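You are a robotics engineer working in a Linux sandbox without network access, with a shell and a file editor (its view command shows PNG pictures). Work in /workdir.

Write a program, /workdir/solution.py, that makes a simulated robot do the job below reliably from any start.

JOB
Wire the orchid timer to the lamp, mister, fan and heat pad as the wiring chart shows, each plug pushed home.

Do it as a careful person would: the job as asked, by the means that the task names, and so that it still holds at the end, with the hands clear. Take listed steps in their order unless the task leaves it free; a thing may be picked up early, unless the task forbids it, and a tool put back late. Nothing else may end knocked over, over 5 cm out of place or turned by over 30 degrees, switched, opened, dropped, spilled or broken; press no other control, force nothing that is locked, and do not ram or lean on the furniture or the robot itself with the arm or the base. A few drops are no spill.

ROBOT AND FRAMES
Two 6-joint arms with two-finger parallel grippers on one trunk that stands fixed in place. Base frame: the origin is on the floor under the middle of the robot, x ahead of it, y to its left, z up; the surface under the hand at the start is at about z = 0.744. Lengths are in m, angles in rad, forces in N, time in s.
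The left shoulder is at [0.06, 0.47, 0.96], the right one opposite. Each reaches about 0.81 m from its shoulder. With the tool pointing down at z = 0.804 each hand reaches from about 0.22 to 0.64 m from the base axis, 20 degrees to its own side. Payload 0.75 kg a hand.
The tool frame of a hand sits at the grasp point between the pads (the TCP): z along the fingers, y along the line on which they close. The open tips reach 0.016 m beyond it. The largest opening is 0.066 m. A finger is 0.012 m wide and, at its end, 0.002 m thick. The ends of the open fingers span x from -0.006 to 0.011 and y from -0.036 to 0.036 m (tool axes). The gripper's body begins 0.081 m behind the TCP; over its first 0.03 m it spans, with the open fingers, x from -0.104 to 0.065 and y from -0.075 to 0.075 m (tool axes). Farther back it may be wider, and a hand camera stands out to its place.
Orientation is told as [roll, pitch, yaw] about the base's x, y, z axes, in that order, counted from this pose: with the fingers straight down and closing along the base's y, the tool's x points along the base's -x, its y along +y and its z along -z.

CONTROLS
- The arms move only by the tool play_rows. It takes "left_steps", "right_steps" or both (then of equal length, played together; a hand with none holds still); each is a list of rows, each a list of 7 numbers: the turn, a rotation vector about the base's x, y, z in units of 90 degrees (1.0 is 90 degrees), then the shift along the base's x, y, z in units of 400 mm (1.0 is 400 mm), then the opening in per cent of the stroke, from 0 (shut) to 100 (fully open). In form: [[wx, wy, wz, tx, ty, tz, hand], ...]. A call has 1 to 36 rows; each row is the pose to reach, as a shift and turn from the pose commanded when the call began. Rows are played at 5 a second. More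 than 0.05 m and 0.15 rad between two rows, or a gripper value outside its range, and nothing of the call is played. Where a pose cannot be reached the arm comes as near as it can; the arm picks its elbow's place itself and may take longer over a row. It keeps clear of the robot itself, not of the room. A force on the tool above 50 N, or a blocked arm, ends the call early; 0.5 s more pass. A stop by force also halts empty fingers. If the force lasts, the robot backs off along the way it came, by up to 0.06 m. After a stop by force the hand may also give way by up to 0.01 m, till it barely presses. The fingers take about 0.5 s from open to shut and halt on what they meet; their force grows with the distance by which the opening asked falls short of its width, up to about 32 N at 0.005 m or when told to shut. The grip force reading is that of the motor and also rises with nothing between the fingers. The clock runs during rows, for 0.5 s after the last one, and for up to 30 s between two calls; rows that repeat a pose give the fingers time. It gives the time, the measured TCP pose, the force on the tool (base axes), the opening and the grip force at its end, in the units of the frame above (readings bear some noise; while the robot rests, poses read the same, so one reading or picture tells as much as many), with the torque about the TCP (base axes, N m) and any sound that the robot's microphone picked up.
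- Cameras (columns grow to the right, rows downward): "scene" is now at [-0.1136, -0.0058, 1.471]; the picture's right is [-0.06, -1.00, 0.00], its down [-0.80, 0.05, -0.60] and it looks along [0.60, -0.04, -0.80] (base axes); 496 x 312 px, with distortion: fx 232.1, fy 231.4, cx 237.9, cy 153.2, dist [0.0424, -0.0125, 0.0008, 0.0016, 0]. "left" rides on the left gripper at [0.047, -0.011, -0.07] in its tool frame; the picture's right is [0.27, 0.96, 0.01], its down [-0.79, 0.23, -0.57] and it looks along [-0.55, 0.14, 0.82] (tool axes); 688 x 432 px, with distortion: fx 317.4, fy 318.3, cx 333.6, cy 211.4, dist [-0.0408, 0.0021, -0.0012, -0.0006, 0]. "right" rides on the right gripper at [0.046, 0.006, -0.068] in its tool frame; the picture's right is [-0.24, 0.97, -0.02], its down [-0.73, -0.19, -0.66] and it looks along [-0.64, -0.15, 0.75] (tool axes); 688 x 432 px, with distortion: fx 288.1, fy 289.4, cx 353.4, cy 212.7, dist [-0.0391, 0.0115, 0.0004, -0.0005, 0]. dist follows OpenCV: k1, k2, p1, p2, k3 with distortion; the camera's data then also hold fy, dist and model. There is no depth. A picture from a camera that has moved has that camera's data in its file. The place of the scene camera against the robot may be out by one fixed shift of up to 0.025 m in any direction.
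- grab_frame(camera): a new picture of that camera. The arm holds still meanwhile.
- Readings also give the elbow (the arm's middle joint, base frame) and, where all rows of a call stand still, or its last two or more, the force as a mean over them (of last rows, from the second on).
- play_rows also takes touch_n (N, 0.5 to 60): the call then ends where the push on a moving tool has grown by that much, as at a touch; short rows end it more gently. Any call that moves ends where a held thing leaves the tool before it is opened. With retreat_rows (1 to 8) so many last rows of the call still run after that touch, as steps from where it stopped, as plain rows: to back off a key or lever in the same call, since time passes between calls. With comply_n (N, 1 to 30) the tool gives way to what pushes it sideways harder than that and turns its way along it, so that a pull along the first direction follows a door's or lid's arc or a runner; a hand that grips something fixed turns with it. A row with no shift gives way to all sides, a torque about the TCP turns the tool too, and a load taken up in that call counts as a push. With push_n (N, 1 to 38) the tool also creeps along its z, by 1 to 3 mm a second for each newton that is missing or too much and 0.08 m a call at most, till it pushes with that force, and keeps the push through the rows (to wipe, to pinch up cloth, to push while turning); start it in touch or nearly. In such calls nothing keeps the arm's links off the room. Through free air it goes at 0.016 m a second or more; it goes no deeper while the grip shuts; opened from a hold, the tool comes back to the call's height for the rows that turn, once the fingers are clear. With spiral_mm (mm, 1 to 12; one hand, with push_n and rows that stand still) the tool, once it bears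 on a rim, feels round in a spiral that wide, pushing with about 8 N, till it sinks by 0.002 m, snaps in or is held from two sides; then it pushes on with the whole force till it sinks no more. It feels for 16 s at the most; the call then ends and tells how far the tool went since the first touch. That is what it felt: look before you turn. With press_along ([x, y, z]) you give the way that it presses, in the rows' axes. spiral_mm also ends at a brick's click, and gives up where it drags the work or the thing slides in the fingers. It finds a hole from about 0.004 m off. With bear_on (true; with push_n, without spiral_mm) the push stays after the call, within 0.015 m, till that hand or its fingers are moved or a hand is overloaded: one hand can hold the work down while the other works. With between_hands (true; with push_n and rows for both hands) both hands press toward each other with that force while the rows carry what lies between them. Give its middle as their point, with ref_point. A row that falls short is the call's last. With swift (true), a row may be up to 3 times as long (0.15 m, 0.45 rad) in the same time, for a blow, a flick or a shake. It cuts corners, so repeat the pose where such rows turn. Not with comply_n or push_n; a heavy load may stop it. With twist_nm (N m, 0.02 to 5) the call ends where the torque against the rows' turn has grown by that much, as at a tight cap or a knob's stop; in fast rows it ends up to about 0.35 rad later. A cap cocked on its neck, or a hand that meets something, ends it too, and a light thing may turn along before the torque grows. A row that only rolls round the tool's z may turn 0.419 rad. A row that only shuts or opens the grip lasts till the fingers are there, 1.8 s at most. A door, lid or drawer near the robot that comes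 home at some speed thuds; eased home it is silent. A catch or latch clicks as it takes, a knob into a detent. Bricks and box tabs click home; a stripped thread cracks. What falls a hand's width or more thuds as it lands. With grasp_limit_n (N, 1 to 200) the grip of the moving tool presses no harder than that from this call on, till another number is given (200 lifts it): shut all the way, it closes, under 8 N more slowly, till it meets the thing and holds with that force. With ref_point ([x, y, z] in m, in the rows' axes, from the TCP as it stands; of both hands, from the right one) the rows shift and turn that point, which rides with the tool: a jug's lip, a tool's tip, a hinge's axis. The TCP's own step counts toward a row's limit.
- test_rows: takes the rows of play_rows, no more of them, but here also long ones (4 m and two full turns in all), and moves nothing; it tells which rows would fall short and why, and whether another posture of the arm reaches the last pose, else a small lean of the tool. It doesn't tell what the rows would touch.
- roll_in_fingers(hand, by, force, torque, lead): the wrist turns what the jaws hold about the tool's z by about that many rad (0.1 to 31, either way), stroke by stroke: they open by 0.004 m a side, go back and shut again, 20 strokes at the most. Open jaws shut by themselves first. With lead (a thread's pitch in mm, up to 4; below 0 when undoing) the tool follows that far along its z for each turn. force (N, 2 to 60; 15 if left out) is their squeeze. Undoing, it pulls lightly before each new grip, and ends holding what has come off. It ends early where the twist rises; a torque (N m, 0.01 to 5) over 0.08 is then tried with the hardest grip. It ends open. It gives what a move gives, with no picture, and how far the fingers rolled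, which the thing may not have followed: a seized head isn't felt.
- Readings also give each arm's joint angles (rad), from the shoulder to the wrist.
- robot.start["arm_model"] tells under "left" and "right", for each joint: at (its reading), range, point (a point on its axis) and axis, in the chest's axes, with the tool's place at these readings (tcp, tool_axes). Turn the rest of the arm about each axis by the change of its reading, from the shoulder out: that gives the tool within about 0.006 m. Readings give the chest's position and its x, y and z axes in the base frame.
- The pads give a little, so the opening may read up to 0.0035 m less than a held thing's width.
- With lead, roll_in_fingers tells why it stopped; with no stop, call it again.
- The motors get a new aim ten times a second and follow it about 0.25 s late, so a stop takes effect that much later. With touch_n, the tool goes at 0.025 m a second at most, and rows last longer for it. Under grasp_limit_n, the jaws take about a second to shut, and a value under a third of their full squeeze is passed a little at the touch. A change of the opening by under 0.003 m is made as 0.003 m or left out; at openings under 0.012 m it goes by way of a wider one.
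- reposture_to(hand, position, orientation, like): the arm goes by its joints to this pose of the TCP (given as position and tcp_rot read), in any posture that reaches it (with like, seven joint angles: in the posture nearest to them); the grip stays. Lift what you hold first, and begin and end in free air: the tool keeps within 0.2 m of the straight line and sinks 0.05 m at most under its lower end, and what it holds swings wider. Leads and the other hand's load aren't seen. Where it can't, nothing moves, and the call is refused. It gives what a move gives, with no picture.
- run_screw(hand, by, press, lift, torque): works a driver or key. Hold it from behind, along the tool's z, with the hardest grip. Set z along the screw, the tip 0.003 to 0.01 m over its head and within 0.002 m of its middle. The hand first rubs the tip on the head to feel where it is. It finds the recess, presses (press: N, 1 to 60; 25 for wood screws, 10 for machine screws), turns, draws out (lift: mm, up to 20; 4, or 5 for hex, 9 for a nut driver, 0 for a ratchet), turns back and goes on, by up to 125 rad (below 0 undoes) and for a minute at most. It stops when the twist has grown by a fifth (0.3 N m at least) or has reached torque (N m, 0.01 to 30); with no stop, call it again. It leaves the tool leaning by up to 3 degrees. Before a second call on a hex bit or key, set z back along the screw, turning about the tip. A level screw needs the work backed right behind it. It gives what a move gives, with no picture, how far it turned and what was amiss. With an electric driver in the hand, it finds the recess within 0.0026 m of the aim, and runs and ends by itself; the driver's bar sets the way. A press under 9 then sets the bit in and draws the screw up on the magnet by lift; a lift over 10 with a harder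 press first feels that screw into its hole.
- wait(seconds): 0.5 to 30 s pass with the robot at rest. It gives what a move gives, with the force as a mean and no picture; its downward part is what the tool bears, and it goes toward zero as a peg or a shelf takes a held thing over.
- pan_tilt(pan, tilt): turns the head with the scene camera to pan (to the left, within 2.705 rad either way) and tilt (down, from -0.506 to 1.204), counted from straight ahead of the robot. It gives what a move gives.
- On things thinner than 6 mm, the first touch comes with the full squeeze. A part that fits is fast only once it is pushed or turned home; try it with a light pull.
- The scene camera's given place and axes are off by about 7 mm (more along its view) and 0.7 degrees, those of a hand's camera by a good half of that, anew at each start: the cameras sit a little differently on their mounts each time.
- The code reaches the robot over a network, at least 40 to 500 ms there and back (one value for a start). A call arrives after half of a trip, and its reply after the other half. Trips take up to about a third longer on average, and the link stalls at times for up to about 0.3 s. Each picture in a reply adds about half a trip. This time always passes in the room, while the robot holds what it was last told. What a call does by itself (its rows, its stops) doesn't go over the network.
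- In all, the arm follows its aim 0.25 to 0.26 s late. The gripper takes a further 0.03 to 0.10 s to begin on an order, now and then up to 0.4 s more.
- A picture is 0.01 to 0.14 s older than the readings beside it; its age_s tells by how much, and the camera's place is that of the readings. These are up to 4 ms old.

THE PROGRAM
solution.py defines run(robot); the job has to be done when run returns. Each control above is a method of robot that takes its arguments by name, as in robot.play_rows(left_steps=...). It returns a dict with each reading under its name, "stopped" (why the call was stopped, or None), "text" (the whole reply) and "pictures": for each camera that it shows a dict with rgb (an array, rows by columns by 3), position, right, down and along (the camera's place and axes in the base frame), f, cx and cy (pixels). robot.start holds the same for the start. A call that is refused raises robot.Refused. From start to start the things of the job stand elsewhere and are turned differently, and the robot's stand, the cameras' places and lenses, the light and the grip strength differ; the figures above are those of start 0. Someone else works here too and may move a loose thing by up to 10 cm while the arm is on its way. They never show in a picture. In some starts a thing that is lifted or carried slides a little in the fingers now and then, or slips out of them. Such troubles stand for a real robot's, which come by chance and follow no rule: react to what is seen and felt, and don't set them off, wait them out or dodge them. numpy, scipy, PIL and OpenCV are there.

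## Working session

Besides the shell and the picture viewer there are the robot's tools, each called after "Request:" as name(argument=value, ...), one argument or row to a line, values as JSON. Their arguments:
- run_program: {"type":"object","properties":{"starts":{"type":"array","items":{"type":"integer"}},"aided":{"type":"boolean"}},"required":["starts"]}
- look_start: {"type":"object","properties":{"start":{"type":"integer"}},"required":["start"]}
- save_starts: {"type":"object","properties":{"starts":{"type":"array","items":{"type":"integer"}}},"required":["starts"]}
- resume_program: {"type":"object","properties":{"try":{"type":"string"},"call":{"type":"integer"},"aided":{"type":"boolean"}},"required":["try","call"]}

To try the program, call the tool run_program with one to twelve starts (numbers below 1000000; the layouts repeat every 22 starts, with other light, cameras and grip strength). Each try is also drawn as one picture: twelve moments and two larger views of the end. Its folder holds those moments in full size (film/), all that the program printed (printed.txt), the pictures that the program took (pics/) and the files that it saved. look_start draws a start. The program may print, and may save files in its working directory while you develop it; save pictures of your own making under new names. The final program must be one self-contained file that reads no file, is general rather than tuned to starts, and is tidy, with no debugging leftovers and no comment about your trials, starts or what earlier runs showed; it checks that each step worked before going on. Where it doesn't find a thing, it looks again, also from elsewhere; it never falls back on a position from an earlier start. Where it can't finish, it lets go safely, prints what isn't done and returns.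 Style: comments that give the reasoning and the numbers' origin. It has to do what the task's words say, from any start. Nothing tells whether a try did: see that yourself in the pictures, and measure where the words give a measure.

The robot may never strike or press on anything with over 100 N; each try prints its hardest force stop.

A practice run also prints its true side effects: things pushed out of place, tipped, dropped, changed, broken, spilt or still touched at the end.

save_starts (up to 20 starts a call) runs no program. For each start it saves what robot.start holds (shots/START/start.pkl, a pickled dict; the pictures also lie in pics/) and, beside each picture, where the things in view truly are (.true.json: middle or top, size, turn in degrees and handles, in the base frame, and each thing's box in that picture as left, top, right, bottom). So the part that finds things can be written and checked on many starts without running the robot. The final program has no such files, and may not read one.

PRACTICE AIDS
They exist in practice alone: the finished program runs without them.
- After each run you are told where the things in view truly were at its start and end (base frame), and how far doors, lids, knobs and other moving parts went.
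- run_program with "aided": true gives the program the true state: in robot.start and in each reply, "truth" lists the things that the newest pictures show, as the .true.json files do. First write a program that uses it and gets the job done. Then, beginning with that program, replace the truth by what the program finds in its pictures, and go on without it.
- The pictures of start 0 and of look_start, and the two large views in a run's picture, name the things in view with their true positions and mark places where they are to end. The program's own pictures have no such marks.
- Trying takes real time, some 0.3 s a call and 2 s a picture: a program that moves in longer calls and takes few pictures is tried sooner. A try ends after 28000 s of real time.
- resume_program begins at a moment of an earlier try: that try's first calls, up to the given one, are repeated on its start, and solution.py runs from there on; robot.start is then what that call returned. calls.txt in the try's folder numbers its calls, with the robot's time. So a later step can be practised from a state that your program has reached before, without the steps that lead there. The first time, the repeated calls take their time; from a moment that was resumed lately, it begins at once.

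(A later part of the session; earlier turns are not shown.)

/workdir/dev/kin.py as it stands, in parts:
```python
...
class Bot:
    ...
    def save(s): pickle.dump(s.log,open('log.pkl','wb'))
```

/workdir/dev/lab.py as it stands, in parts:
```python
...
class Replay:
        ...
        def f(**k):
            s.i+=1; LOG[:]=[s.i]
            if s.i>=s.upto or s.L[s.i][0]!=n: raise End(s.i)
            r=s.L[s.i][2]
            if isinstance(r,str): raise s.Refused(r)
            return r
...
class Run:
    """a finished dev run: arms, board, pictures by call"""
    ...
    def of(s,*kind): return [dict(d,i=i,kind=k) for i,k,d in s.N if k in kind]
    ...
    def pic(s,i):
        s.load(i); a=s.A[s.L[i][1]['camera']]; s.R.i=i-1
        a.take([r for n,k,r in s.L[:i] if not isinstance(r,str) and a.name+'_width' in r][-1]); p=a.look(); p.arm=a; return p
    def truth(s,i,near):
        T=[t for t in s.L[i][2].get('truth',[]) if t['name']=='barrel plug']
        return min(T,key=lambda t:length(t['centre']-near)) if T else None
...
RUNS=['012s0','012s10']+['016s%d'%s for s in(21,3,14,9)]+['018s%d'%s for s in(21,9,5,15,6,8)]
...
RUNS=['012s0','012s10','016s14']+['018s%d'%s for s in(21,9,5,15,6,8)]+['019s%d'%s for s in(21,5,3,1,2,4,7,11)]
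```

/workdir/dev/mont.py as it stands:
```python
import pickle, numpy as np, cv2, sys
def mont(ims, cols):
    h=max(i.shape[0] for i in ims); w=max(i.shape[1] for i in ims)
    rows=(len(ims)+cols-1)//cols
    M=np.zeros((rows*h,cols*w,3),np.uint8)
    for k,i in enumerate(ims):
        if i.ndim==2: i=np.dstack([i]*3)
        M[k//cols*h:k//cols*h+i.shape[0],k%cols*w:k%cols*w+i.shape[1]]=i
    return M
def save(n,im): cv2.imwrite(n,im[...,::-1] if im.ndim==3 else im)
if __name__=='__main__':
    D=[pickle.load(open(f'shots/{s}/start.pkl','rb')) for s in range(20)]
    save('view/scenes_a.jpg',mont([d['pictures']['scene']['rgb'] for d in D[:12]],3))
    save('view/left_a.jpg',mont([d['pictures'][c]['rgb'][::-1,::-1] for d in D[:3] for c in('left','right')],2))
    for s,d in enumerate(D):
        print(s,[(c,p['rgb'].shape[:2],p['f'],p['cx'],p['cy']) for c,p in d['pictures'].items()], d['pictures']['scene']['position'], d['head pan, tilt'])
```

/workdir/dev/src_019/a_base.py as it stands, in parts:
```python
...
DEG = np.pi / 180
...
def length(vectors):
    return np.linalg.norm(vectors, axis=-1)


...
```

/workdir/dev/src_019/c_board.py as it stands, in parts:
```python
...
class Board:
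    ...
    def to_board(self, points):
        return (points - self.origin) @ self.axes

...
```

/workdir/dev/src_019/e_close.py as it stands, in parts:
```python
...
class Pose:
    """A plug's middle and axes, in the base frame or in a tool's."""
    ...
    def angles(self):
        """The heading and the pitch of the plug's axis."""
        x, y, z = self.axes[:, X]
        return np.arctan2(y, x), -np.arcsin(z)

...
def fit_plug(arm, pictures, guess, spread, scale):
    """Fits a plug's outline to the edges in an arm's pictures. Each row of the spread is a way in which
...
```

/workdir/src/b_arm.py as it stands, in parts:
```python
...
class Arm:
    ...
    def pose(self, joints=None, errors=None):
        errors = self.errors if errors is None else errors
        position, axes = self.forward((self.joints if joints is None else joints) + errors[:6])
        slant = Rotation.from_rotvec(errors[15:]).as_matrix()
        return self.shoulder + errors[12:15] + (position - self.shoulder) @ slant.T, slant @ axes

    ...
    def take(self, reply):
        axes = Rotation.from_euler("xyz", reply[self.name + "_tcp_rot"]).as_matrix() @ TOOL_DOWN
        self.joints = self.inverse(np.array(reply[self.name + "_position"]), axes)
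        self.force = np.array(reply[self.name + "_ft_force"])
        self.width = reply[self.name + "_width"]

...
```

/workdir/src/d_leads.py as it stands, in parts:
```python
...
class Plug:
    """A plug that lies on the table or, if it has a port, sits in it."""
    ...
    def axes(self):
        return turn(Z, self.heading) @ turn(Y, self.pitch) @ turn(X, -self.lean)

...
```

View /workdir/view/a.png

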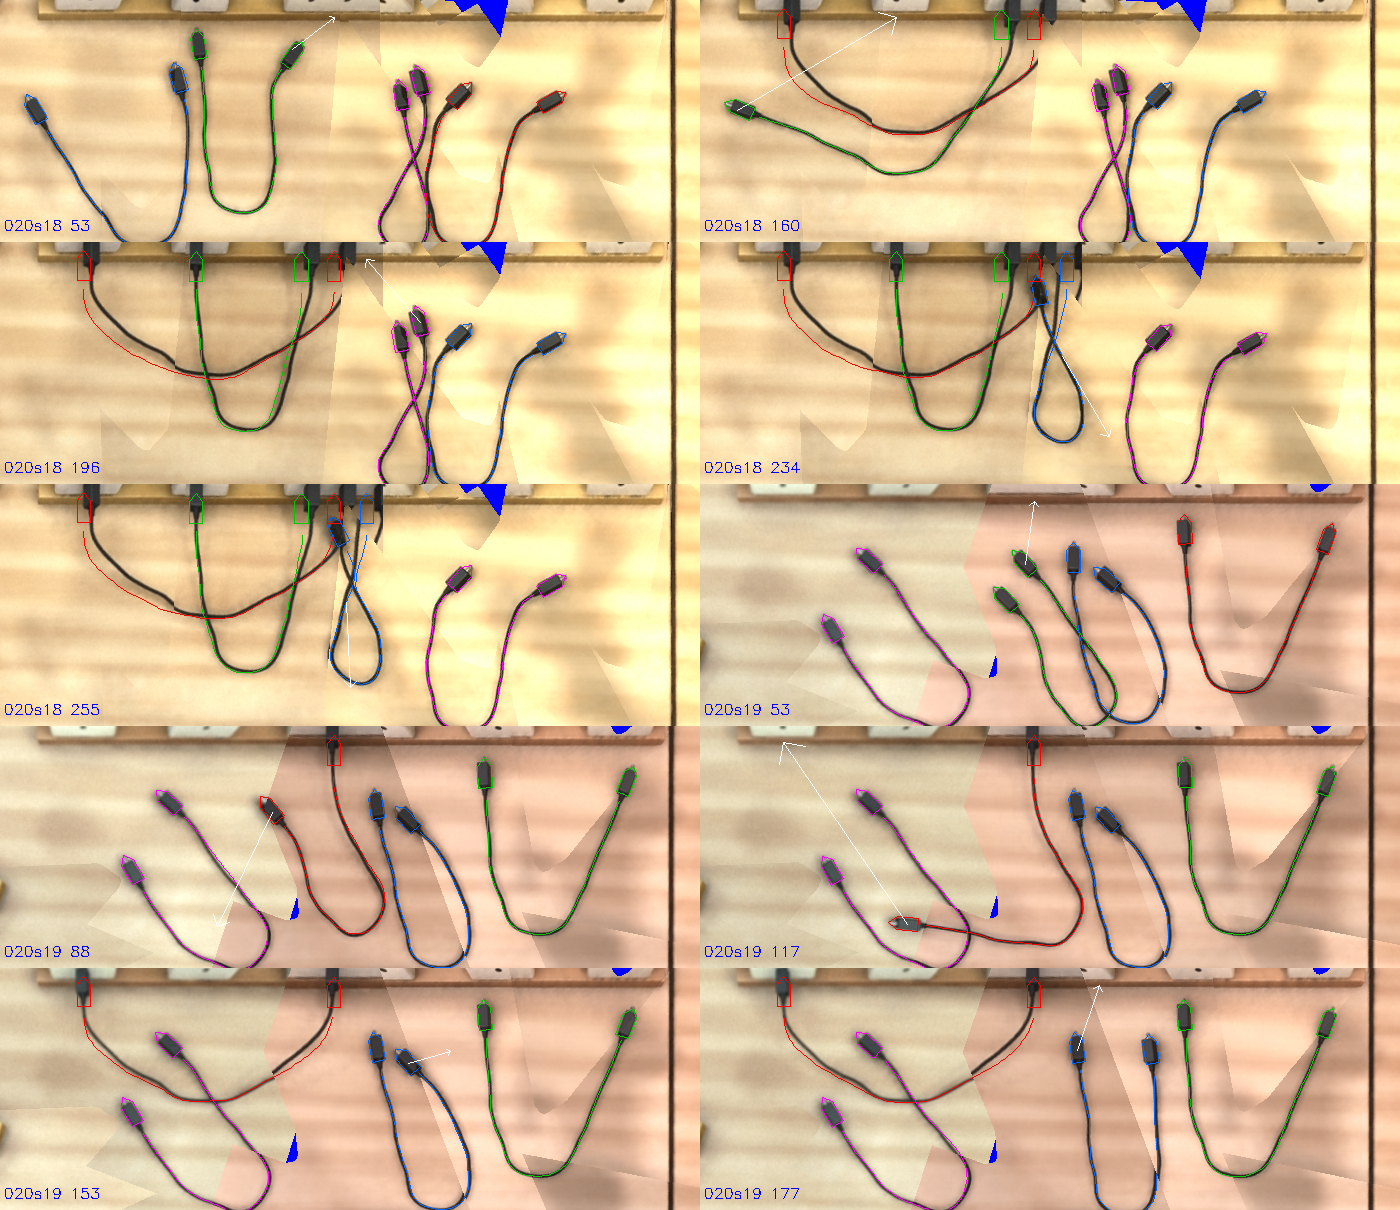

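```bash
cd /workdir && cat src/b_arm.py
```

```text
# ---------------------------------------------------------------- the arms

# Link lengths, and the crank of the upper arm, as the robot's arm model gives them.
UPPER_ARM, FOREARM, HAND, CRANK = 0.3059, 0.300, 0.1997, 0.196
FULL_OPENING = 0.066
# The box round the gripper's body that the task gives, the camera's front, and the open finger tips.
BODY_CORNERS = np.vstack([grid([-0.104, 0.065], [-0.075, 0.075], [-0.081, -0.111]), grid([0.07], [-0.035, 0.035], [-0.06])])
HAND_CORNERS = np.vstack([BODY_CORNERS, grid([0], [-0.036, 0.036], [0.016])])
# Each joint's stiffness in N m / rad, from the way the readings trail the commands under a load.
STIFFNESS = np.array([70.0, 290.0, 280.0, 75.0, 135.0, 30.0])


def comfortable(joints):
    """Within the joints' ranges, and well away from a straight elbow and a
    straight wrist, where the arm no longer follows its rows."""
    return np.all((joints > [-0.9, -1.0, 0.7, -2.0, 0.27, -2.9]) & (joints < [1.9, 1.15, 2.85, 2.0, 2.1, 2.9]), -1)


def finger_outline(opening, reach):
    """For each finger, five points of the tool frame along which the hand's
    camera sees its outline: down the outer edge, across the tip, and up the front edge."""
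    back, front = np.array([0.0087, opening / 2, 0.0153]), np.array([-0.0011, opening / 2, 0.0154])
    outer = back + [0, 0.0024, 0]
    finger = np.array([outer + reach * np.array([0.203, 0.428, -1]), outer, back,
                       front, front + reach * np.array([-0.352, 0.095, -1])])
    return np.array([finger, finger * [1, -1, 1]])


def hand_clearance(position, axes, opening, points):
    """How far the nearest of these points is from the hand, for each of its poses.
    The hand is taken as three convex pieces, and the gap between the fingers as solid."""
    x, y, z = np.moveaxis((points - position[..., None, :]) @ axes, -1, 0)
    height, aside = 0.016 - z, abs(y)
    fingers = [-height, -0.081 - z, 0.92 * (aside - opening / 2 - 0.0024 - 0.428 * height),
               0.94 * (-0.0015 - 0.352 * height - x), 0.98 * (x - 0.010 - 0.203 * height)]
    body = [z + 0.055, -0.22 - z, aside - 0.075, -0.035 - x, x - 0.07]
    bracket = [z + 0.081, -0.16 - z, aside - 0.025, -0.104 - x, x]
    return np.min([np.max(piece, 0) for piece in (fingers, body, bracket)], (0, -1), initial=1.0)


class Arm:
    """One arm with its gripper and camera. Joints are as read; poses are true
    ones, that is, corrected by the calibration."""

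    def __init__(self, robot, name):
        self.robot, self.name = robot, name
        self.side = 1 if name == "left" else -1
        self.shoulder = np.array([0.06, 0.47 * self.side, 0.96])
        self.errors = np.zeros(18)  # six joint offsets, the camera's shift and turn, and the shoulder's
        self.camera_shift = np.zeros(3)
        self.trim = np.zeros((2, 6))  # what the leads were found to lack, for joints that fall and that rise
        self.sense = np.zeros(6)  # the way each joint last moved
        # High up at the arm's own side, out of the other arm's way and of the scene camera's view.
        self.rest = self.inverse(np.array([0.25, 0.44 * self.side, 1.07]), hand_axes(0.0))
        self.take(robot.start)
        self.aim = self.joints
        self.adrift = True  # whether the robot's commanded pose may differ from that aim
        self.opening = self.width
        self.lens = Picture(robot.start["pictures"][name])
        position, axes = self.forward(self.joints)
        self.mount_position = (self.lens.position - position) @ axes
        self.mount_axes = axes.T @ self.lens.axes
        self.free_view = self.finger_distance(FULL_OPENING)

    # Kinematics: these take single postures or whole arrays of them.

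    def forward(self, joints):
        q = np.moveaxis(joints, -1, 0)
        waist = turn(Z, -self.side * q[0])
        upper, fore = waist @ turn(Y, q[1] + CRANK), waist @ turn(Y, q[1] + q[2])
        axes = fore @ turn(Z, -self.side * q[3]) @ turn(Y, q[4]) @ turn(Z, -self.side * q[5])
        return self.shoulder + UPPER_ARM * upper[..., Z] + FOREARM * fore[..., Z] + HAND * axes[..., Z], axes

    def inverse(self, position, axes):
        """Joints with the elbow up; a pose out of reach comes out with the elbow straight."""
        x, y, z = np.moveaxis(position - HAND * axes[..., Z] - self.shoulder, -1, 0)
        span = np.clip(np.sqrt(x * x + y * y + z * z), 0.05, UPPER_ARM + FOREARM - 1e-6)
        waist, slope = np.arctan2(y, x), np.arctan2(np.hypot(x, y), z)
        upper = slope - np.arccos((UPPER_ARM ** 2 + span ** 2 - FOREARM ** 2) / (2 * UPPER_ARM * span))
        fore = slope + np.arccos((FOREARM ** 2 + span ** 2 - UPPER_ARM ** 2) / (2 * FOREARM * span))
        wrist = turn(Y, -fore) @ turn(Z, -waist) @ axes
        return np.stack([-self.side * waist, upper - CRANK, fore - upper + CRANK,
                         -self.side * np.arctan2(wrist[..., Y, Z], wrist[..., X, Z]),
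                         np.arctan2(length(wrist[..., :2, Z]), wrist[..., Z, Z]),
                         -self.side * np.arctan2(wrist[..., Z, Y], -wrist[..., Z, X])], -1)

    def joints_for(self, position, axes):
        slant = Rotation.from_rotvec(self.errors[15:]).as_matrix()
        return self.inverse(self.shoulder + (position - self.shoulder - self.errors[12:15]) @ slant, slant.T @ axes) - self.errors[:6]

    def pose(self, joints=None, errors=None):
        errors = self.errors if errors is None else errors
        position, axes = self.forward((self.joints if joints is None else joints) + errors[:6])
        slant = Rotation.from_rotvec(errors[15:]).as_matrix()
        return self.shoulder + errors[12:15] + (position - self.shoulder) @ slant.T, slant @ axes

    def point(self, local, joints=None):
        """Where a point of the tool frame is."""
        position, axes = self.pose(joints)
        return position + apply(axes, local)

    def bend(self, local, force):
        """How far the aims must lead the joints for a point of the tool to press with this force."""
        slopes = (self.point(local, self.joints + 1e-5 * np.eye(6)) - self.point(local)) / 1e-5
        return slopes @ force / STIFFNESS

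    # The camera.

    def camera_pose(self, joints, errors=None):
        errors = self.errors if errors is None else errors
        position, axes = self.pose(joints, errors)
        # The turn is about the finger tips, so it leaves them in place in the picture.
        tips, slant = np.array([0.004, 0, 0.010]), Rotation.from_rotvec(errors[9:12]).as_matrix()
        mount = tips + slant @ (self.mount_position + errors[6:9] - tips)
        return position + axes @ mount, axes @ slant @ self.mount_axes

    def would_see(self, joints, points, errors=None):
        position, axes = self.camera_pose(joints, errors)
        return self.lens.pixels(unapply(axes, points - position))

    def tool_pixels(self, local):
        """Where points of the tool frame show in the hand's pictures."""
        return self.lens.pixels((local - self.mount_position - self.camera_shift) @ self.mount_axes)

    def place(self, picture):
        """Gives the picture its camera's true pose, by the present calibration."""
        picture.position, picture.axes = self.camera_pose(picture.joints)
        return picture

    def look(self):
        picture = Picture(self.robot.grab_frame(camera=self.name)["pictures"][self.name])
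        axes = picture.axes @ self.mount_axes.T
        picture.joints = self.inverse(picture.position - axes @ self.mount_position, axes)
        picture.free_view = self.finger_distance(self.width)
        picture.call = LOG[0]  #DEV
        return self.place(picture)

    def finger_distance(self, opening):
        """For each pixel, how far it is from the fingers and the picture's rim."""
        free = np.zeros(self.lens.value.shape, np.uint8)
        free[1:-1, 1:-1] = 1
        for sign, *outlines in zip((1, -1), *(finger_outline(opening, reach) for reach in (0.03, 0.06, 0.08))):
            pixels = self.tool_pixels(np.vstack(outlines + [[0, 0.07 * sign, -0.075]]))
            cv2.fillConvexPoly(free, cv2.convexHull(pixels.astype(np.int32)), 0)
        return cv2.distanceTransform(free, cv2.DIST_L2, 5)

    def unmasked(self, pixels, margin):
        return sample(self.free_view, pixels) > margin

    def find_fingers(self, pictures):
        """Measures the camera's shift on its bracket by the outline of the open
        fingers, the only thing that stays sharp in the mean of different views."""
        image = blur(np.mean([picture.value for picture in pictures], 0), 0.7)
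        self.camera_shift = np.zeros(3)
        outline = finger_outline(FULL_OPENING, 0.03)
        starts, ends = outline[:, (0, 2, 3), None], outline[:, (1, 3, 4), None]
        points = starts + np.linspace(0.15, 0.85, 10)[:, None] * (ends - starts)
        along = self.tool_pixels(points + 0.01 * (ends - starts)) - self.tool_pixels(points)
        along[1] *= -1
        normals = (along[..., ::-1] * [-1, 1] / length(along)[..., None]).reshape(-1, 2)
        points = points.reshape(-1, 3)
        across = np.arange(-0.009, 0.0091, 0.0008)
        shifts = grid(across, across, np.arange(-0.012, 0.0121, 0.003)) @ self.mount_axes.T
        pixels = self.tool_pixels(points - shifts[:, None])
        contrast = np.log((sample(image, pixels + 3 * normals) + 10) / (sample(image, pixels - 3 * normals) + 10))
        fit = np.r_[1000 * shifts[np.minimum(contrast, 0.8).mean(1).argmax()], 0]
        for _ in range(3):
            edges = find_edges(image, self.tool_pixels(points - fit[:3] / 1000), normals, 4)[0]
            # The fourth unknown is how many pixels glare eats off every dark edge.
            fit = optimize.least_squares(
                lambda f: ((self.tool_pixels(points - f[:3] / 1000) - edges) * normals).sum(1) - f[3],
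                fit, loss="cauchy", f_scale=0.5).x
        self.camera_shift = fit[:3] / 1000
        self.glare = fit[3]
        self.free_view = self.finger_distance(FULL_OPENING)
        # The leads catch more light than the fingers do.
        self.black = 1.5 * np.median(pictures[0].rgb[self.free_view == 0], 0)

    def darkness(self, picture, distance):
        """For each pixel, how far it is from the colour of its surroundings toward
        black: 0 on the table, 1 on a lead. Patches over 5 cm wide count as surroundings."""
        span = int(0.025 * picture.focal[0] / distance) * 2 + 1
        ground = cv2.morphologyEx(blur(picture.rgb, 1), cv2.MORPH_CLOSE, np.ones((span, span), np.uint8))
        depth = np.maximum(ground - self.black, 0)
        return ((ground - picture.rgb) * depth).sum(2) / ((depth * depth).sum(2) + 500)

    # Motion.

    def take(self, reply):
        axes = Rotation.from_euler("xyz", reply[self.name + "_tcp_rot"]).as_matrix() @ TOOL_DOWN
        self.joints = self.inverse(np.array(reply[self.name + "_position"]), axes)
        self.force = np.array(reply[self.name + "_ft_force"])
        self.width = reply[self.name + "_width"]

    def call(self, control, **arguments):
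        try:
            reply = control(**arguments)
        except self.robot.Refused as refusal:
            raise Trouble(f"a move of the {self.name} arm was refused: {refusal}") from refusal
        self.take(reply)
        return reply

    def play(self, aims):
        """Plays joint aims as rows, and returns the reply."""
        position, axes = self.forward(self.aim)
        positions, all_axes = self.forward(np.array(aims))
        rows = np.c_[Rotation.from_matrix(all_axes @ axes.T).as_rotvec() / (np.pi / 2), (positions - position) / 0.4,
                     np.full(len(aims), min(100.0, 100 * self.opening / FULL_OPENING))]
        reply = self.call(self.robot.play_rows, **{self.name + "_steps": rows.tolist()})
        self.aim = self.joints if reply["stopped"] else aims[-1]
        self.adrift |= bool(reply["stopped"])
        return reply

    def lead(self, joints, sense):
        """By how much the aim must lead joints that move in this sense: by their sag
        and their friction. At shoulder and elbow both grow with the weight's lever."""
        position, axes = self.forward(joints)
        hand = length((position - 0.12 * axes[:, Z] - self.shoulder)[:2])
        elbow = UPPER_ARM * np.sin(joints[1] + CRANK)
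        lever = np.array([0, 0.6 * hand + 0.4 * elbow, hand - elbow, 0, 0, 0])
        friction = [0.0027, 0.0039, 0.0024, 0.0025, 0.003, 0.0015] + lever * [0, 0.030, 0.0185, 0, 0, 0]
        trim = (self.trim[0] * (1 - sense) + self.trim[1] * (1 + sense)) / 2
        return lever * [0, -0.054, -0.027, 0, 0, 0] + sense * friction + trim

    def anchor(self):
        """Rows count from the commanded pose, which is known only to a centimetre or two
        at the start and after a stop. A posture call, here at the rest, sets it exactly."""
        self.aim, self.adrift = self.rest + self.lead(self.rest, 0), False
        position, axes = self.forward(self.aim)
        self.call(self.robot.reposture_to, hand=self.name, position=position.tolist(), like=np.insert(self.aim, 2, 0).tolist(),
                  orientation=Rotation.from_matrix(axes @ TOOL_DOWN).as_euler("xyz").tolist())

    def path(self, origin, goal, speed):
        """Joints for each row of an eased move. The tool goes straight and turns as
        it would if the joints moved evenly, which keeps the wrist from straightening."""
        start, end = self.forward(origin)[0], self.forward(goal)[0]
        for count in itertools.count(2):
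            share = np.linspace(0, 1, count + 1)[:, None]
            share = share * share * (3 - 2 * share)
            even = origin + share * (goal - origin)
            straight = self.inverse(start + share * (end - start), self.forward(even)[1])
            path = straight if np.all(comfortable(straight) >= comfortable(even)) else even
            positions, axes = self.forward(path)
            turns = Rotation.from_matrix(axes[1:] @ axes[:-1].transpose(0, 2, 1)).magnitude()
            if length(np.diff(positions, axis=0)).max() < 0.2 * speed and turns.max() < 0.12 and abs(np.diff(path, axis=0)).max() < 0.2:
                return path

    def aim_for(self, before, joints):
        """The aim that takes the joints on from one posture to the next."""
        self.sense = np.clip(self.sense + (joints - before) / 0.0008, -1, 1)
        return joints + self.lead(joints, self.sense)

    def go(self, goal, speed=0.16):
        path = self.path(self.joints, goal, speed)
        aims = [self.aim_for(before, joints) for before, joints in zip(path, path[1:])]
        for first in range(0, len(aims), 36):
            reply = self.play(aims[first:first + 36])
            if reply["stopped"]:
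                raise Trouble(f"the {self.name} arm was stopped: {reply['stopped']}")
        MOVES.append((self.name, path[0], goal, self.sense, self.aim, self.joints, len(aims), LOG[0]))  #DEV

    def move(self, position, axes, speed=0.16):
        self.go(self.joints_for(position, axes), speed)

    def settle(self, position, axes, tolerance):
        """Moves gently to a pose in free air, and again while the readings miss it."""
        goal = self.joints_for(position, axes)
        for _ in range(5):
            self.go(goal, 0.06)
            self.trim += 0.3 * np.clip(goal - self.joints, -0.006, 0.006) * [self.sense == -1, self.sense == 1]
            if length(self.pose()[0] - position) < tolerance:
                break

    def grip(self, opening):
        self.opening = opening
        self.play([self.aim] * 3)


MOVES = []  #DEV
NOTES = []  #DEV
def note(kind, **k): NOTES.append((LOG[0], kind, k))  #DEV
```

```bash
cd /workdir && python3 - <<'E'
exec(open('dev/lab.py').read())
r=Run('020s18')
for s in r.of('step','pinch')[-3:]: print(s)
for i in list(range(235,245))+list(range(256,266)):
    n,k,x=r.L[i]
    a='left' if i>250 else 'right'
    if a+'_position' in x:
        A=r.A[a]; A.take(x); p,ax=A.pose()
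        print(i,n,[kk for kk in k],(r.b.to_board(p)*1e3).round(),np.round(x[a+'_ft_force']),x[a+'_width'],A.joints.round(2),x['stopped'])
E
```

```text
{'arm': 'right', 'width': 0.0004, 'call': 242, 'i': 242, 'kind': 'pinch'}
{'arm': 'left', 'port': 7, 'direct': None, 'plug': (array([0.4423, 0.0115, 0.7377]), np.float64(0.41887902047863923), None), 'grasp': array([0.3593, 0.004 , 0.7377]), 'spot': (array([ 0.258 , -0.0002,  0.7377]), np.float64(-0.009665025022351437)), 'cost': np.float64(17.791863130445805), 'i': 255, 'kind': 'step'}
{'arm': 'left', 'width': 0.0022, 'call': 260, 'i': 260, 'kind': 'pinch'}
235 play_rows ['left_steps'] [-237. -442.  301.] [5. 2. 4.] 0.0655 [ 0.16 -0.56  2.05 -0.    1.65  0.16] None
236 play_rows ['right_steps'] [-119.  -15.   31.] [ -6. -10.   2.] 0.0207 [ 0.99  0.81  1.19 -0.04  1.02  0.61] None
237 play_rows ['right_steps'] [-120.  -16.   -9.] [-3. -4.  3.] 0.0207 [ 0.99  0.88  1.2  -0.04  0.94  0.62] None
238 play_rows ['right_steps'] [-116.  -13.   -4.] [ 2.  3. -3.] 0.0207 [ 0.99  0.87  1.2  -0.05  0.94  0.62] None
239 play_rows ['right_steps'] [-118.  -14.   -7.] [2. 2. 1.] 0.0207 [ 0.99  0.87  1.2  -0.04  0.94  0.61] None
240 play_rows ['right_steps'] [-119.  -15.  -18.] [ -8. -12.  14.] 0.0204 [ 0.99  0.9   1.2  -0.05  0.92  0.61] None
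241 play_rows ['right_steps'] [-120.  -12.  -18.] [ -9. -11.  10.] 0.0004 [ 1.    0.9   1.2  -0.05  0.92  0.61] None
243 play_rows ['right_steps'] [-121.  -11.  -18.] [-6. -7.  7.] 0.0204 [ 1.    0.9   1.2  -0.04  0.92  0.62] None
244 play_rows ['right_steps'] [-124.  -11.   31.] [ 2.  3. -6.] 0.0204 [ 1.    0.8   1.2  -0.04  1.01  0.62] None
256 play_rows ['left_steps'] [-121.    5.   33.] [-4.  8.  3.] 0.0215 [ 1.02  0.84  1.13 -0.06  1.04  0.67] None
257 play_rows ['left_steps'] [-123.    7.   -8.] [-1.  1.  3.] 0.0215 [ 1.02  0.91  1.14 -0.06  0.97  0.67] None
258 play_rows ['left_steps'] [-122.    6.  -18.] [-8. 14.  8.] 0.0207 [ 1.02  0.93  1.13 -0.06  0.95  0.67] None
259 play_rows ['left_steps'] [-123.    3.  -18.] [-5.  6.  6.] 0.0022 [ 1.03  0.93  1.13 -0.06  0.95  0.67] None
261 play_rows ['left_steps'] [-123.    6.   33.] [ 2. -2. -6.] 0.0022 [ 1.02  0.84  1.14 -0.06  1.04  0.66] None
262 play_rows ['left_steps'] [-116.   30.   42.] [ 1.  4. -2.] 0.0022 [ 1.01  0.73  1.32 -0.15  0.91  1.21] stopped in row 7 (left hand): the force on the tool passed its limit at 50 N (the readings are from after the stop); the commanded pose is now the measured one
263 play_rows ['left_steps'] [-131.   23.   41.] [ 0. -1.  2.] 0.0211 [ 1.04  0.73  1.32 -0.14  0.92  1.21] None
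264 play_rows ['left_steps'] [-147.   15.   97.] [ 1.  0. -6.] 0.0211 [ 1.07  0.64  1.28 -0.12  1.05  1.21] None
265 play_rows ['left_steps'] [-258.  430.  311.] [ 1. -1. -4.] 0.0659 [ 0.21 -0.58  2.04  0.01  1.69  0.2 ] None
```

```bash
cd /workdir && python3 - <<'E'
exec(open('dev/lab.py').read())
r=Run('020s18')
print(r.L[262][2]['text'][:1500]); print(np.array(r.L[262][1]['left_steps']).round(3))
ims=[r.pic(i).rgb[::-1,::-1] for i in (242,260)]
g=[i for i,(n,k,x) in enumerate(r.L) if n=='grab_frame' and i>262]; print(g)
ims+=[r.pic(i).rgb[::-1,::-1] for i in g[1:3]]
save('view/a.png',mont([np.ascontiguousarray(i) for i in ims],2))
E
```

```text
time: 453.6
left_position: [0.3701, 0.017, 0.8117]
left_tcp_rot: [-0.124, -0.19, 0.129]
left_ft_force: [1.0, 3.9, -2.1]
left_moment: [-0.15, -0.16, -0.16]
left_width: 0.0022
left_finger_force: 31.3
left_joint angles: [1.014, 0.728, 0.0, 1.323, -0.152, 0.904, 1.213]
left_elbow: [0.189, 0.263, 1.1441]
right_position: [0.2498, -0.44, 1.07]
right_tcp_rot: [-0.002, -0.002, 0.002]
right_ft_force: [0.0, -0.1, -1.0]
right_moment: [-0.07, -0.2, 0.01]
right_width: 0.0655
right_finger_force: 0.1
right_joint angles: [0.161, -0.555, 0.0, 2.047, -0.002, 1.648, 0.157]
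right_elbow: [-0.046, -0.487, 1.2462]
left joints allow a turn about the tool's z of: [4.189, -1.745]
chest position: [-0.0001, 0.0, 0.9602]
chest axes: [[1.0, 0.0, -0.0002], [0.0, 1.0, 0.0002], [0.0002, -0.0002, 1.0]]
head pan, tilt: [0.382, 1.15]
stops so far: 1, the hardest at 50 N
stopped in row 7 (left hand): the force on the tool passed its limit at 50 N (the readings are from after the stop); the commanded pose is now the measured one
[[ 0.008  0.002  0.016 -0.011  0.012 -0.012  0.   ]
 [ 0.005  0.008  0.052 -0.048  0.01  -0.016  0.   ]
 [ 0.002  0.015  0.102 -0.099  0.007 -0.021  0.   ]
 [-0.001  0.023  0.155 -0.155  0.004 -0.027  0.   ]
 [-0.004  0.03   0.204 -0.206  0.001 -0.031  0.   ]
 [-0.007  0.034  0.24  -0.243 -0.001 -0.035  0.   ]
 [-0.008  0.036  0.254 -0.257 -0.002 -0.036  0.   ]]
[268, 270, 273, 275, 277, 279, 282]
```

View /workdir/view/a.png

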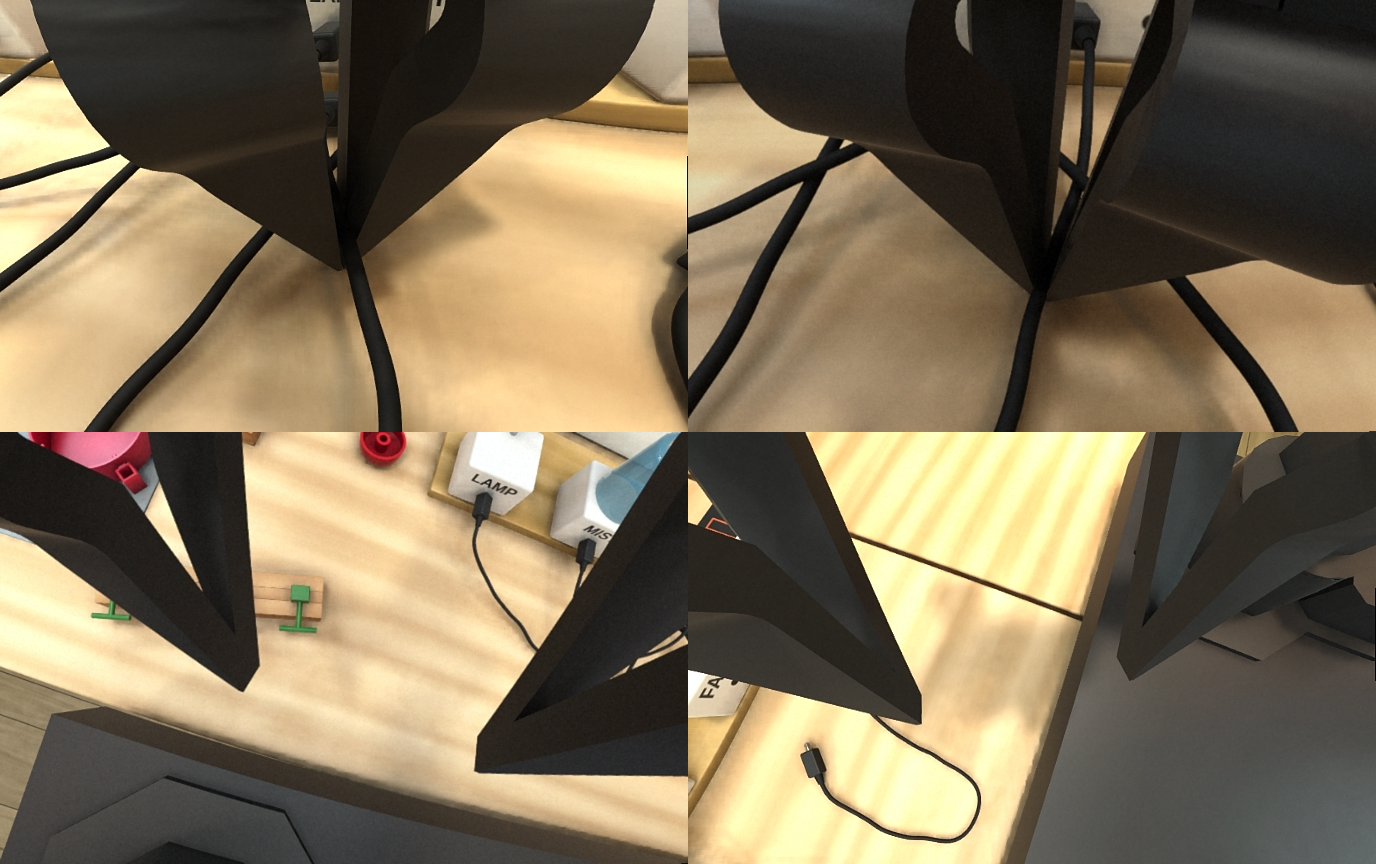

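```bash
cd /workdir && cat dev/q8.py; python3 dev/q8.py 020s13:324-360; python3 - <<'E'
exec(open('dev/lab.py').read())
r=Run('020s13')
for d in r.of('fit','step','trouble','home'):
    if d['i']<320: continue
    if d['kind'] in('fit','home'):
        t=r.truth(d['i'],d['centre']); print(d['i'],d['kind'],d.get('port'),(r.b.to_board(d['centre'])*1e3).round(),np.round(np.array(Pose(d['centre'],d['axes']).angles())/DEG),'roll',round(np.arcsin(d['axes'][2,1])/DEG),round(d['share'],2),'true',(r.b.to_board(np.array(t['centre']))*1e3).round(),{k:v for k,v in t.items() if k not in('centre','name','box','size')})
    else: print(d['i'],d.get('text'))
print([ (i,x['left_width']) for i,(n,k,x) in enumerate(r.L) if 350<i<362 and 'left_width' in x])
E
```

```text
exec(open('dev/lab.py').read())
# run:first-last : all close pictures of the steps
ims=[]
for arg in sys.argv[1:]:
    run,rg=arg.split(':'); r=Run(run); lo,hi=map(int,rg.split('-')); done=set()
    for d in r.of('fit','check','in','pinch','home')[::-1]:
        if not lo<=d['i']<=hi: continue
        for c in (d.get('calls') or [d['call']])[::-1]:
            if c in done: continue
            done.add(c); p=r.pic(c); a=p.arm; marks=[]; ctr=a.point(np.array([0,0,.01]),p.joints)
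            if 'centre' in d:
                pose=Pose(d['centre'],d['axes'])
                if d['kind']=='check': pose=pose.in_base(*a.pose(p.joints))
                marks=[(p.project(pose.point(plug_outline(p,pose,r.b.scale)[0])),(0,255,0))]; ctr=pose.centre
            if d['kind']=='home': ctr=r.b.to_base(r.b.ports[d['port']]-[.013,0,0])
            ims.append((run,c,crop(p,p.project(ctr),59,59,2,marks,1.5,'%s %d %s %.2f'%(run[3:],c,d['kind'],d.get('share',0)))))
save('view/a.png',mont([x[2] for x in sorted(ims,key=lambda x:x[:2])],6))
326 fit None [-152.   38.  -21.] [32. -7.] roll -15 0.72 true [-153.   42.  -24.] {'yaw': 126.0, 'tilt': 90, 'foot_top_z': [0.747, 0.765]}
326 None
328 fit None [-150.   43.  -25.] [ 30. -15.] roll -23 0.53 true [-153.   42.  -24.] {'yaw': 126.0, 'tilt': 90, 'foot_top_z': [0.747, 0.765]}
333 fit None [-150.   43.  -25.] [ 32. -22.] roll -24 0.45 true [-150.   42.  -24.] {'yaw': 126.0, 'tilt': 90, 'foot_top_z': [0.747, 0.765]}
334 a plug was not where it had been seen
348 fit None [-149.   39.  -22.] [ 32. -10.] roll -17 0.74 true [-150.   42.  -24.] {'yaw': 126.0, 'tilt': 90, 'foot_top_z': [0.747, 0.765]}
348 None
350 fit None [-147.   46.  -29.] [ 31. -13.] roll -13 0.56 true [-150.   42.  -24.] {'yaw': 126.0, 'tilt': 90, 'foot_top_z': [0.747, 0.765]}
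352 fit None [-146.   46.  -29.] [ 30. -16.] roll -14 0.53 true [-150.   42.  -24.] {'yaw': 126.0, 'tilt': 90, 'foot_top_z': [0.747, 0.765]}
356 the fingers did not close on the plug alone
370 home 1 [-13. 185.   0.] [-4. -1.] roll 22 0.99 true [-15. 180.   2.] {'yaw': 86.0, 'tilt': 91, 'foot_top_z': [0.773, 0.791]}
[(351, 0.0215), (353, 0.0215), (354, 0.0166), (355, 0.0207), (356, 0.0207), (357, 0.0659), (359, 0.0659), (361, 0.0659)]
```

View /workdir/view/a.png

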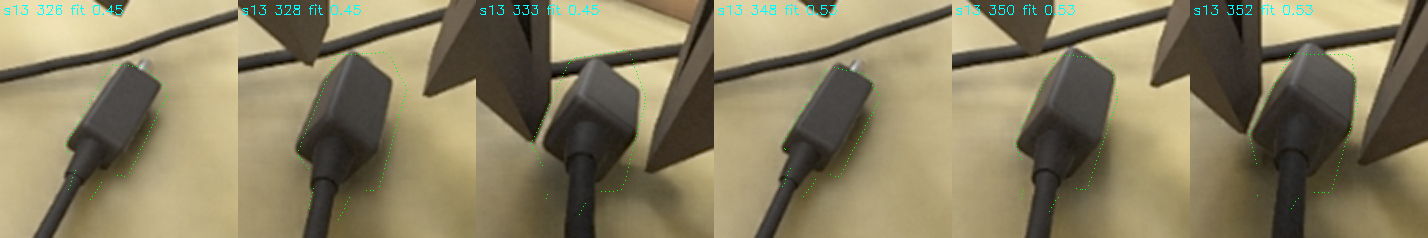

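```bash
cd /workdir && cat src/e_close.py; sed -n 1,122p src/a_base.py
```

```text
# ---------------------------------------------------------------- a plug from close by

class Pose:
    """A plug's middle and axes, in the base frame or in a tool's."""

    def __init__(self, centre, axes):
        self.centre, self.axes = centre, axes

    def point(self, local):
        return self.centre + np.asarray(local) @ self.axes.T

    def moved(self, change):
        """Shifted along and turned about its own axes."""
        return Pose(self.point(change[..., :3]), self.axes @ Rotation.from_rotvec(change[..., 3:]).as_matrix())

    def in_tool(self, position, axes):
        return Pose((self.centre - position) @ axes, axes.T @ self.axes)

    def in_base(self, position, axes):
        return Pose(position + axes @ self.centre, axes @ self.axes)

    def angles(self):
        """The heading and the pitch of the plug's axis."""
        x, y, z = self.axes[:, X]
        return np.arctan2(y, x), -np.arcsin(z)

    def tool_pose(self, centre, axes):
        """Where the tool that has this hold must be to give the plug that pose."""
        axes = axes @ np.swapaxes(self.axes, -1, -2)
        return centre - apply(axes, self.centre), axes


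def plug_outline(picture, pose, scale):
    """Points of the plug's frame that lie on its outline in the picture, and the outward
    normals there. Its black parts are the body, with edges rounded by 1.2 mm, and the conical sleeve."""
    ball = grid(*[[-1, -0.4, 0.4, 1]] * 3)
    body = grid(*[[-1, 1]] * 3)[:, None] * (BODY - 0.0012) + 0.0013 * ball / length(ball)[:, None]
    ring = turn(X, np.arange(0, 360, 15) * DEG)[..., Y]
    sleeve = np.vstack([0.0042 * ring - [BODY[X], 0, 0], 0.00275 * ring + [TAIL, 0, 0]])
    hulls = []
    for corners in (scale * body.reshape(-1, 3), scale * sleeve):
        pixels = picture.project(pose.point(corners)).astype(np.float32)
        order = cv2.convexHull(pixels, returnPoints=False)[:, 0]
        hulls.append((corners[order], pixels[order]))
    points, normals = [], []
    for (corners, pixels), (_, other) in zip(hulls, hulls[::-1]):
        for i, side in enumerate(pixels - np.roll(pixels, 1, 0)):
            for share in np.arange(1, length(side), 2) / length(side):
                if cv2.pointPolygonTest(other, tuple(pixels[i] - share * side), True) < -4:
                    points.append(corners[i] + share * (corners[i - 1] - corners[i]))
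                    normals.append(side[::-1] * [1, -1] / length(side))
    points, normals = np.reshape(points, (-1, 3)), np.reshape(normals, (-1, 2))
    clear_of_cable = points[:, X] > scale * TAIL + 0.001
    return points[clear_of_cable], normals[clear_of_cable]


def likely_changes(arm, pictures, guess, spread, scale):
    """Changes to the guess, in units of the spread, that explain the dark shapes in the
    pictures better and better. The best of many random poses breed the next ones."""
    best = np.zeros((150, 6))
    yield best[0]
    darks = [np.where(picture.free_view > 1, arm.darkness(picture, length(picture.position - guess.centre)), 0.5)
             for picture in pictures]
    for jitter in (1.2, 0.6, 0.4, 0.3, 0.2, 0.1):
        changes = np.random.normal(np.repeat(best, 40, 0), jitter)
        poses = guess.moved(changes @ spread)
        scores = np.mean([plug_scores(*view, poses.centre, poses.axes, scale) for view in zip(pictures, darks)], 0)
        best = changes[np.argsort(0.004 * length(changes) ** 2 - scores)[:40]]
        yield best[0]


def fit_plug(arm, pictures, guess, spread, scale):
    """Fits a plug's outline to the edges in an arm's pictures. Each row of the spread is a way in which
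    the guess may be off, as a shift and a turn. Returns the pose and the share of the outline found."""
    # What is round a plug is brighter than it, or more colourful.
    images = [blur(picture.value + np.ptp(picture.rgb, axis=2), 0.7) for picture in pictures]

    def misses(change):
        pose = guess.moved(change @ spread)
        return np.concatenate([((picture.project(pose.point(points)) - edges) * normals).sum(1) - arm.glare
                               for picture, points, normals, edges in matches])

    def residuals(change):
        miss = misses(change)
        return np.r_[change, weight * miss / (1 + (3 * miss / reach) ** 2) ** 0.4]

    fits = []
    for change in likely_changes(arm, pictures, guess, spread, scale):
        for reach in (8, 5, 3, 3):
            pose, matches, weights = guess.moved(change @ spread), [], []
            for picture, image in zip(pictures, images):
                points, normals = plug_outline(picture, pose, scale)
                pixels = picture.project(pose.point(points))
                shown = sample(picture.free_view, pixels + 2 * normals) > 2
                edges, contrast = find_edges(image, pixels[shown], normals[shown], reach)
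                matches.append((picture, points[shown], normals[shown], edges))
                weights.append(np.clip(4 * contrast / (sample(image, edges) + 10) - 0.5, 0, 1))
            weight = np.concatenate(weights)
            change = optimize.least_squares(residuals, change, method="lm").x
        share = weight @ (abs(misses(change)) < 1.2) / (len(weight) + 1)
        fits.append((share - 0.01 * change @ change, guess.moved(change @ spread), share))
        if share > 0.93:
            break
    return max(fits, key=lambda fit: fit[0])[1:]
"""Wires the orchid timer to its four units, as the wiring chart shows.

Lengths are in m, angles in rad and forces in N. The sizes of the board, the
plugs and the fingers are nominal ones, measured in calibrated pictures; where
things are is always taken from the cameras.
"""
import collections
import functools
import itertools

import cv2
import numpy as np
from scipy import ndimage, optimize, sparse
from scipy.sparse import csgraph
from scipy.spatial import cKDTree
from scipy.spatial.transform import Rotation

DEG = np.pi / 180
X, Y, Z = range(3)
UP = np.array([0.0, 0.0, 1.0])


class Trouble(Exception):
    """A step that could not be done; the text says why."""


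# ---------------------------------------------------------------- geometry

TOOL_DOWN = np.diag([-1.0, 1.0, -1.0])  # the tool's axes at roll = pitch = yaw = 0


def turn(axis, angle):
    """Rotation matrices about one of the axes X, Y and Z, one for each angle."""
    i, j = (axis + 1) % 3, (axis + 2) % 3
    matrix = np.zeros(np.shape(angle) + (3, 3))
    matrix[..., axis, axis] = 1
    matrix[..., i, i] = matrix[..., j, j] = np.cos(angle)
    matrix[..., j, i], matrix[..., i, j] = np.sin(angle), -np.sin(angle)
    return matrix


def apply(axes, local):
    """Vectors given in these axes, expressed in the frame that the axes are given in."""
    return np.einsum("...ij,...j->...i", axes, local)


def unapply(axes, vectors):
    return np.einsum("...ij,...i->...j", axes, vectors)


def wrap(angle):
    return (angle + np.pi) % (2 * np.pi) - np.pi


def length(vectors):
    return np.linalg.norm(vectors, axis=-1)


def grid(*axes):
    """Every combination of the given values, one to a row."""
    return np.stack(np.meshgrid(*axes, indexing="ij"), -1).reshape(-1, len(axes))


def hand_axes(heading, tilt=0.0, lean=0.0):
    """Tool axes with the fingers closing across the heading. With tilt the
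    fingers point forward, with lean the wrist stands to their left."""
    return turn(Z, heading) @ turn(X, -lean) @ turn(Y, -tilt) @ TOOL_DOWN


class Picture:
    """An image together with the place and the lens of its camera."""

    def __init__(self, data):
        self.rgb = np.ascontiguousarray(data["rgb"], np.uint8)
        # The brightest channel: low for black things, but not for coloured ones.
        self.value = self.rgb.max(2).astype(np.float32)
        self.position = np.array(data["position"], float)
        self.axes = np.array([data["right"], data["down"], data["along"]], float).T
        self.focal = np.array([data["f"], data.get("fy", data["f"])], float)
        self.centre = np.array([data["cx"], data["cy"]], float)
        self.dist = np.array(data.get("dist", np.zeros(5)), float)
        self.size = np.array(self.value.shape[::-1])
        self.joints = None  # of the arm that carries the camera, as read
        self.free_view = None  # each pixel's distance from that arm's fingers

    def pixels(self, local):
        """Pixels of points in the camera's axes. Points behind the camera or
        far off its axis, where the lens model folds back, land outside."""
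        flat = np.clip(local[..., :2] / np.maximum(local[..., 2:], 1e-4), -1.9, 1.9)
        x, y = flat[..., 0], flat[..., 1]
        k1, k2, p1, p2, _ = self.dist
        r2 = np.minimum(x * x + y * y, 3.5)
        radial = 1 + k1 * r2 + k2 * r2 * r2
        return self.centre + self.focal * np.stack(
            [x * radial + 2 * p1 * x * y + p2 * (r2 + 2 * x * x),
             y * radial + 2 * p2 * x * y + p1 * (r2 + 2 * y * y)], -1)

    def project(self, points):
        return self.pixels((points - self.position) @ self.axes)

    def inside(self, pixels, margin=0):
        return np.all((pixels >= margin) & (pixels <= self.size - 1 - margin), -1)


def sample(image, pixels):
    """Bilinear values of a one-channel image at (column, row) places."""
    return ndimage.map_coordinates(image, [pixels[..., 1], pixels[..., 0]], order=1, mode="nearest")


def blur(image, sigma):
    return cv2.GaussianBlur(image.astype(np.float32), (0, 0), sigma)


def find_edges(image, pixels, normals, reach):
    """Where the image goes from dark to bright along each normal, within reach
    pixels, and by how much it brightens there."""
    steps = np.arange(-reach, reach + 0.1, 0.25)
    profiles = sample(image, pixels[:, None] + normals[:, None] * steps[:, None])
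    weight = np.maximum(np.diff(profiles), 0) ** 3 + 1e-9
    offsets = weight @ (steps[1:] - 0.125) / weight.sum(1)
    return pixels + normals * offsets[:, None], profiles[:, -1] - profiles[:, 0]
```

```bash
cd /workdir && cat >> dev/lab.py <<'E'
R020=['020s%d'%s for s in(3,1,2,12,13,16,17,18,19,20)]
E
python3 - <<'E'
exec(open('dev/lab.py').read())
out=[]
for run in RUNS[3:]+R020:
    r=Run(run); f=None
    for d in r.of('fit','hold'):
        if d['kind']=='fit': f=d
        else: out.append((np.arcsin(f['axes'][2,1])/DEG,d['width']*1e3/r.b.scale,f['share'],run,d['i']))
print(len(out)); 
for o in sorted(out,key=lambda o:-abs(o[0]))[:14]: print('%.0f %.1f %.2f %s %d'%o)
print(np.percentile([o[1] for o in out],[0,5,50,95,100]))
r=Run('020s13')
for i,calls in((324,[326,328,333]),(345,[348,350,352])):
  d=[d for d in r.of('survey') if d['i']==i][0]; st=[s for s in r.of('step') if s['i']>=i][0]; p=min(d['plugs'],key=lambda p:length(p[0]-st['grasp']))
  for rs in(.2,.45):
    plug=Plug(*p[:2]); plug.sight=p[8]; P=[]
    for c in calls:
        P.append(r.pic(c)); spread = np.diag([0.003, 0.003, 0, rs, 0.25, 0.12]); spread[Z, :3] = 0.006 * plug.sight @ plug.axes
        pose,share=fit_plug(r.A['left'],P,Pose(plug.centre,plug.axes),spread,r.b.scale); plug.centre,(plug.heading,plug.pitch)=pose.centre,pose.angles()
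        print(rs,c,(r.b.to_board(pose.centre)*1e3).round(),np.round(np.array(pose.angles())/DEG),round(np.arcsin(pose.axes[2,1])/DEG),round(share,2))
E
```

```text
216
18 12.4 0.89 018s21 393
-5 12.3 0.68 018s6 357
-4 12.3 0.97 019s3 1053
-4 12.3 0.64 020s20 213
-4 12.1 0.86 020s17 140
-3 12.1 0.92 018s15 280
-3 12.3 1.00 018s8 372
3 12.6 0.90 020s12 126
-3 12.3 0.99 018s8 102
-3 12.3 1.00 018s8 65
-3 12.2 0.89 018s9 190
3 12.3 0.94 018s5 290
3 12.3 0.93 019s5 149
3 12.3 0.93 019s11 146
[11.9169 12.0746 12.2254 12.4185 12.6784]
0.2 326 [-152.   38.  -21.] [32. -7.] -15 0.73
0.2 328 [-151.   42.  -26.] [34. -6.] -25 0.44
0.2 333 [-151.   41.  -24.] [ 29. -13.] -4 0.5
0.45 326 [-152.   38.  -21.] [32. -7.] -16 0.73
0.45 328 [-150.   43.  -25.] [ 31. -14.] -28 0.54
0.45 333 [-151.   43.  -23.] [38. -1.] 33 0.55
0.2 348 [-149.   39.  -22.] [ 32. -11.] -17 0.74
0.2 350 [-147.   46.  -29.] [ 31. -13.] -14 0.56
0.2 352 [-146.   46.  -29.] [ 30. -17.] -14 0.53
0.45 348 [-149.   39.  -22.] [32. -9.] -19 0.72
0.45 350 [-146.   46.  -29.] [ 30. -14.] -11 0.58
0.45 352 [-146.   46.  -29.] [ 30. -17.] -14 0.51
```

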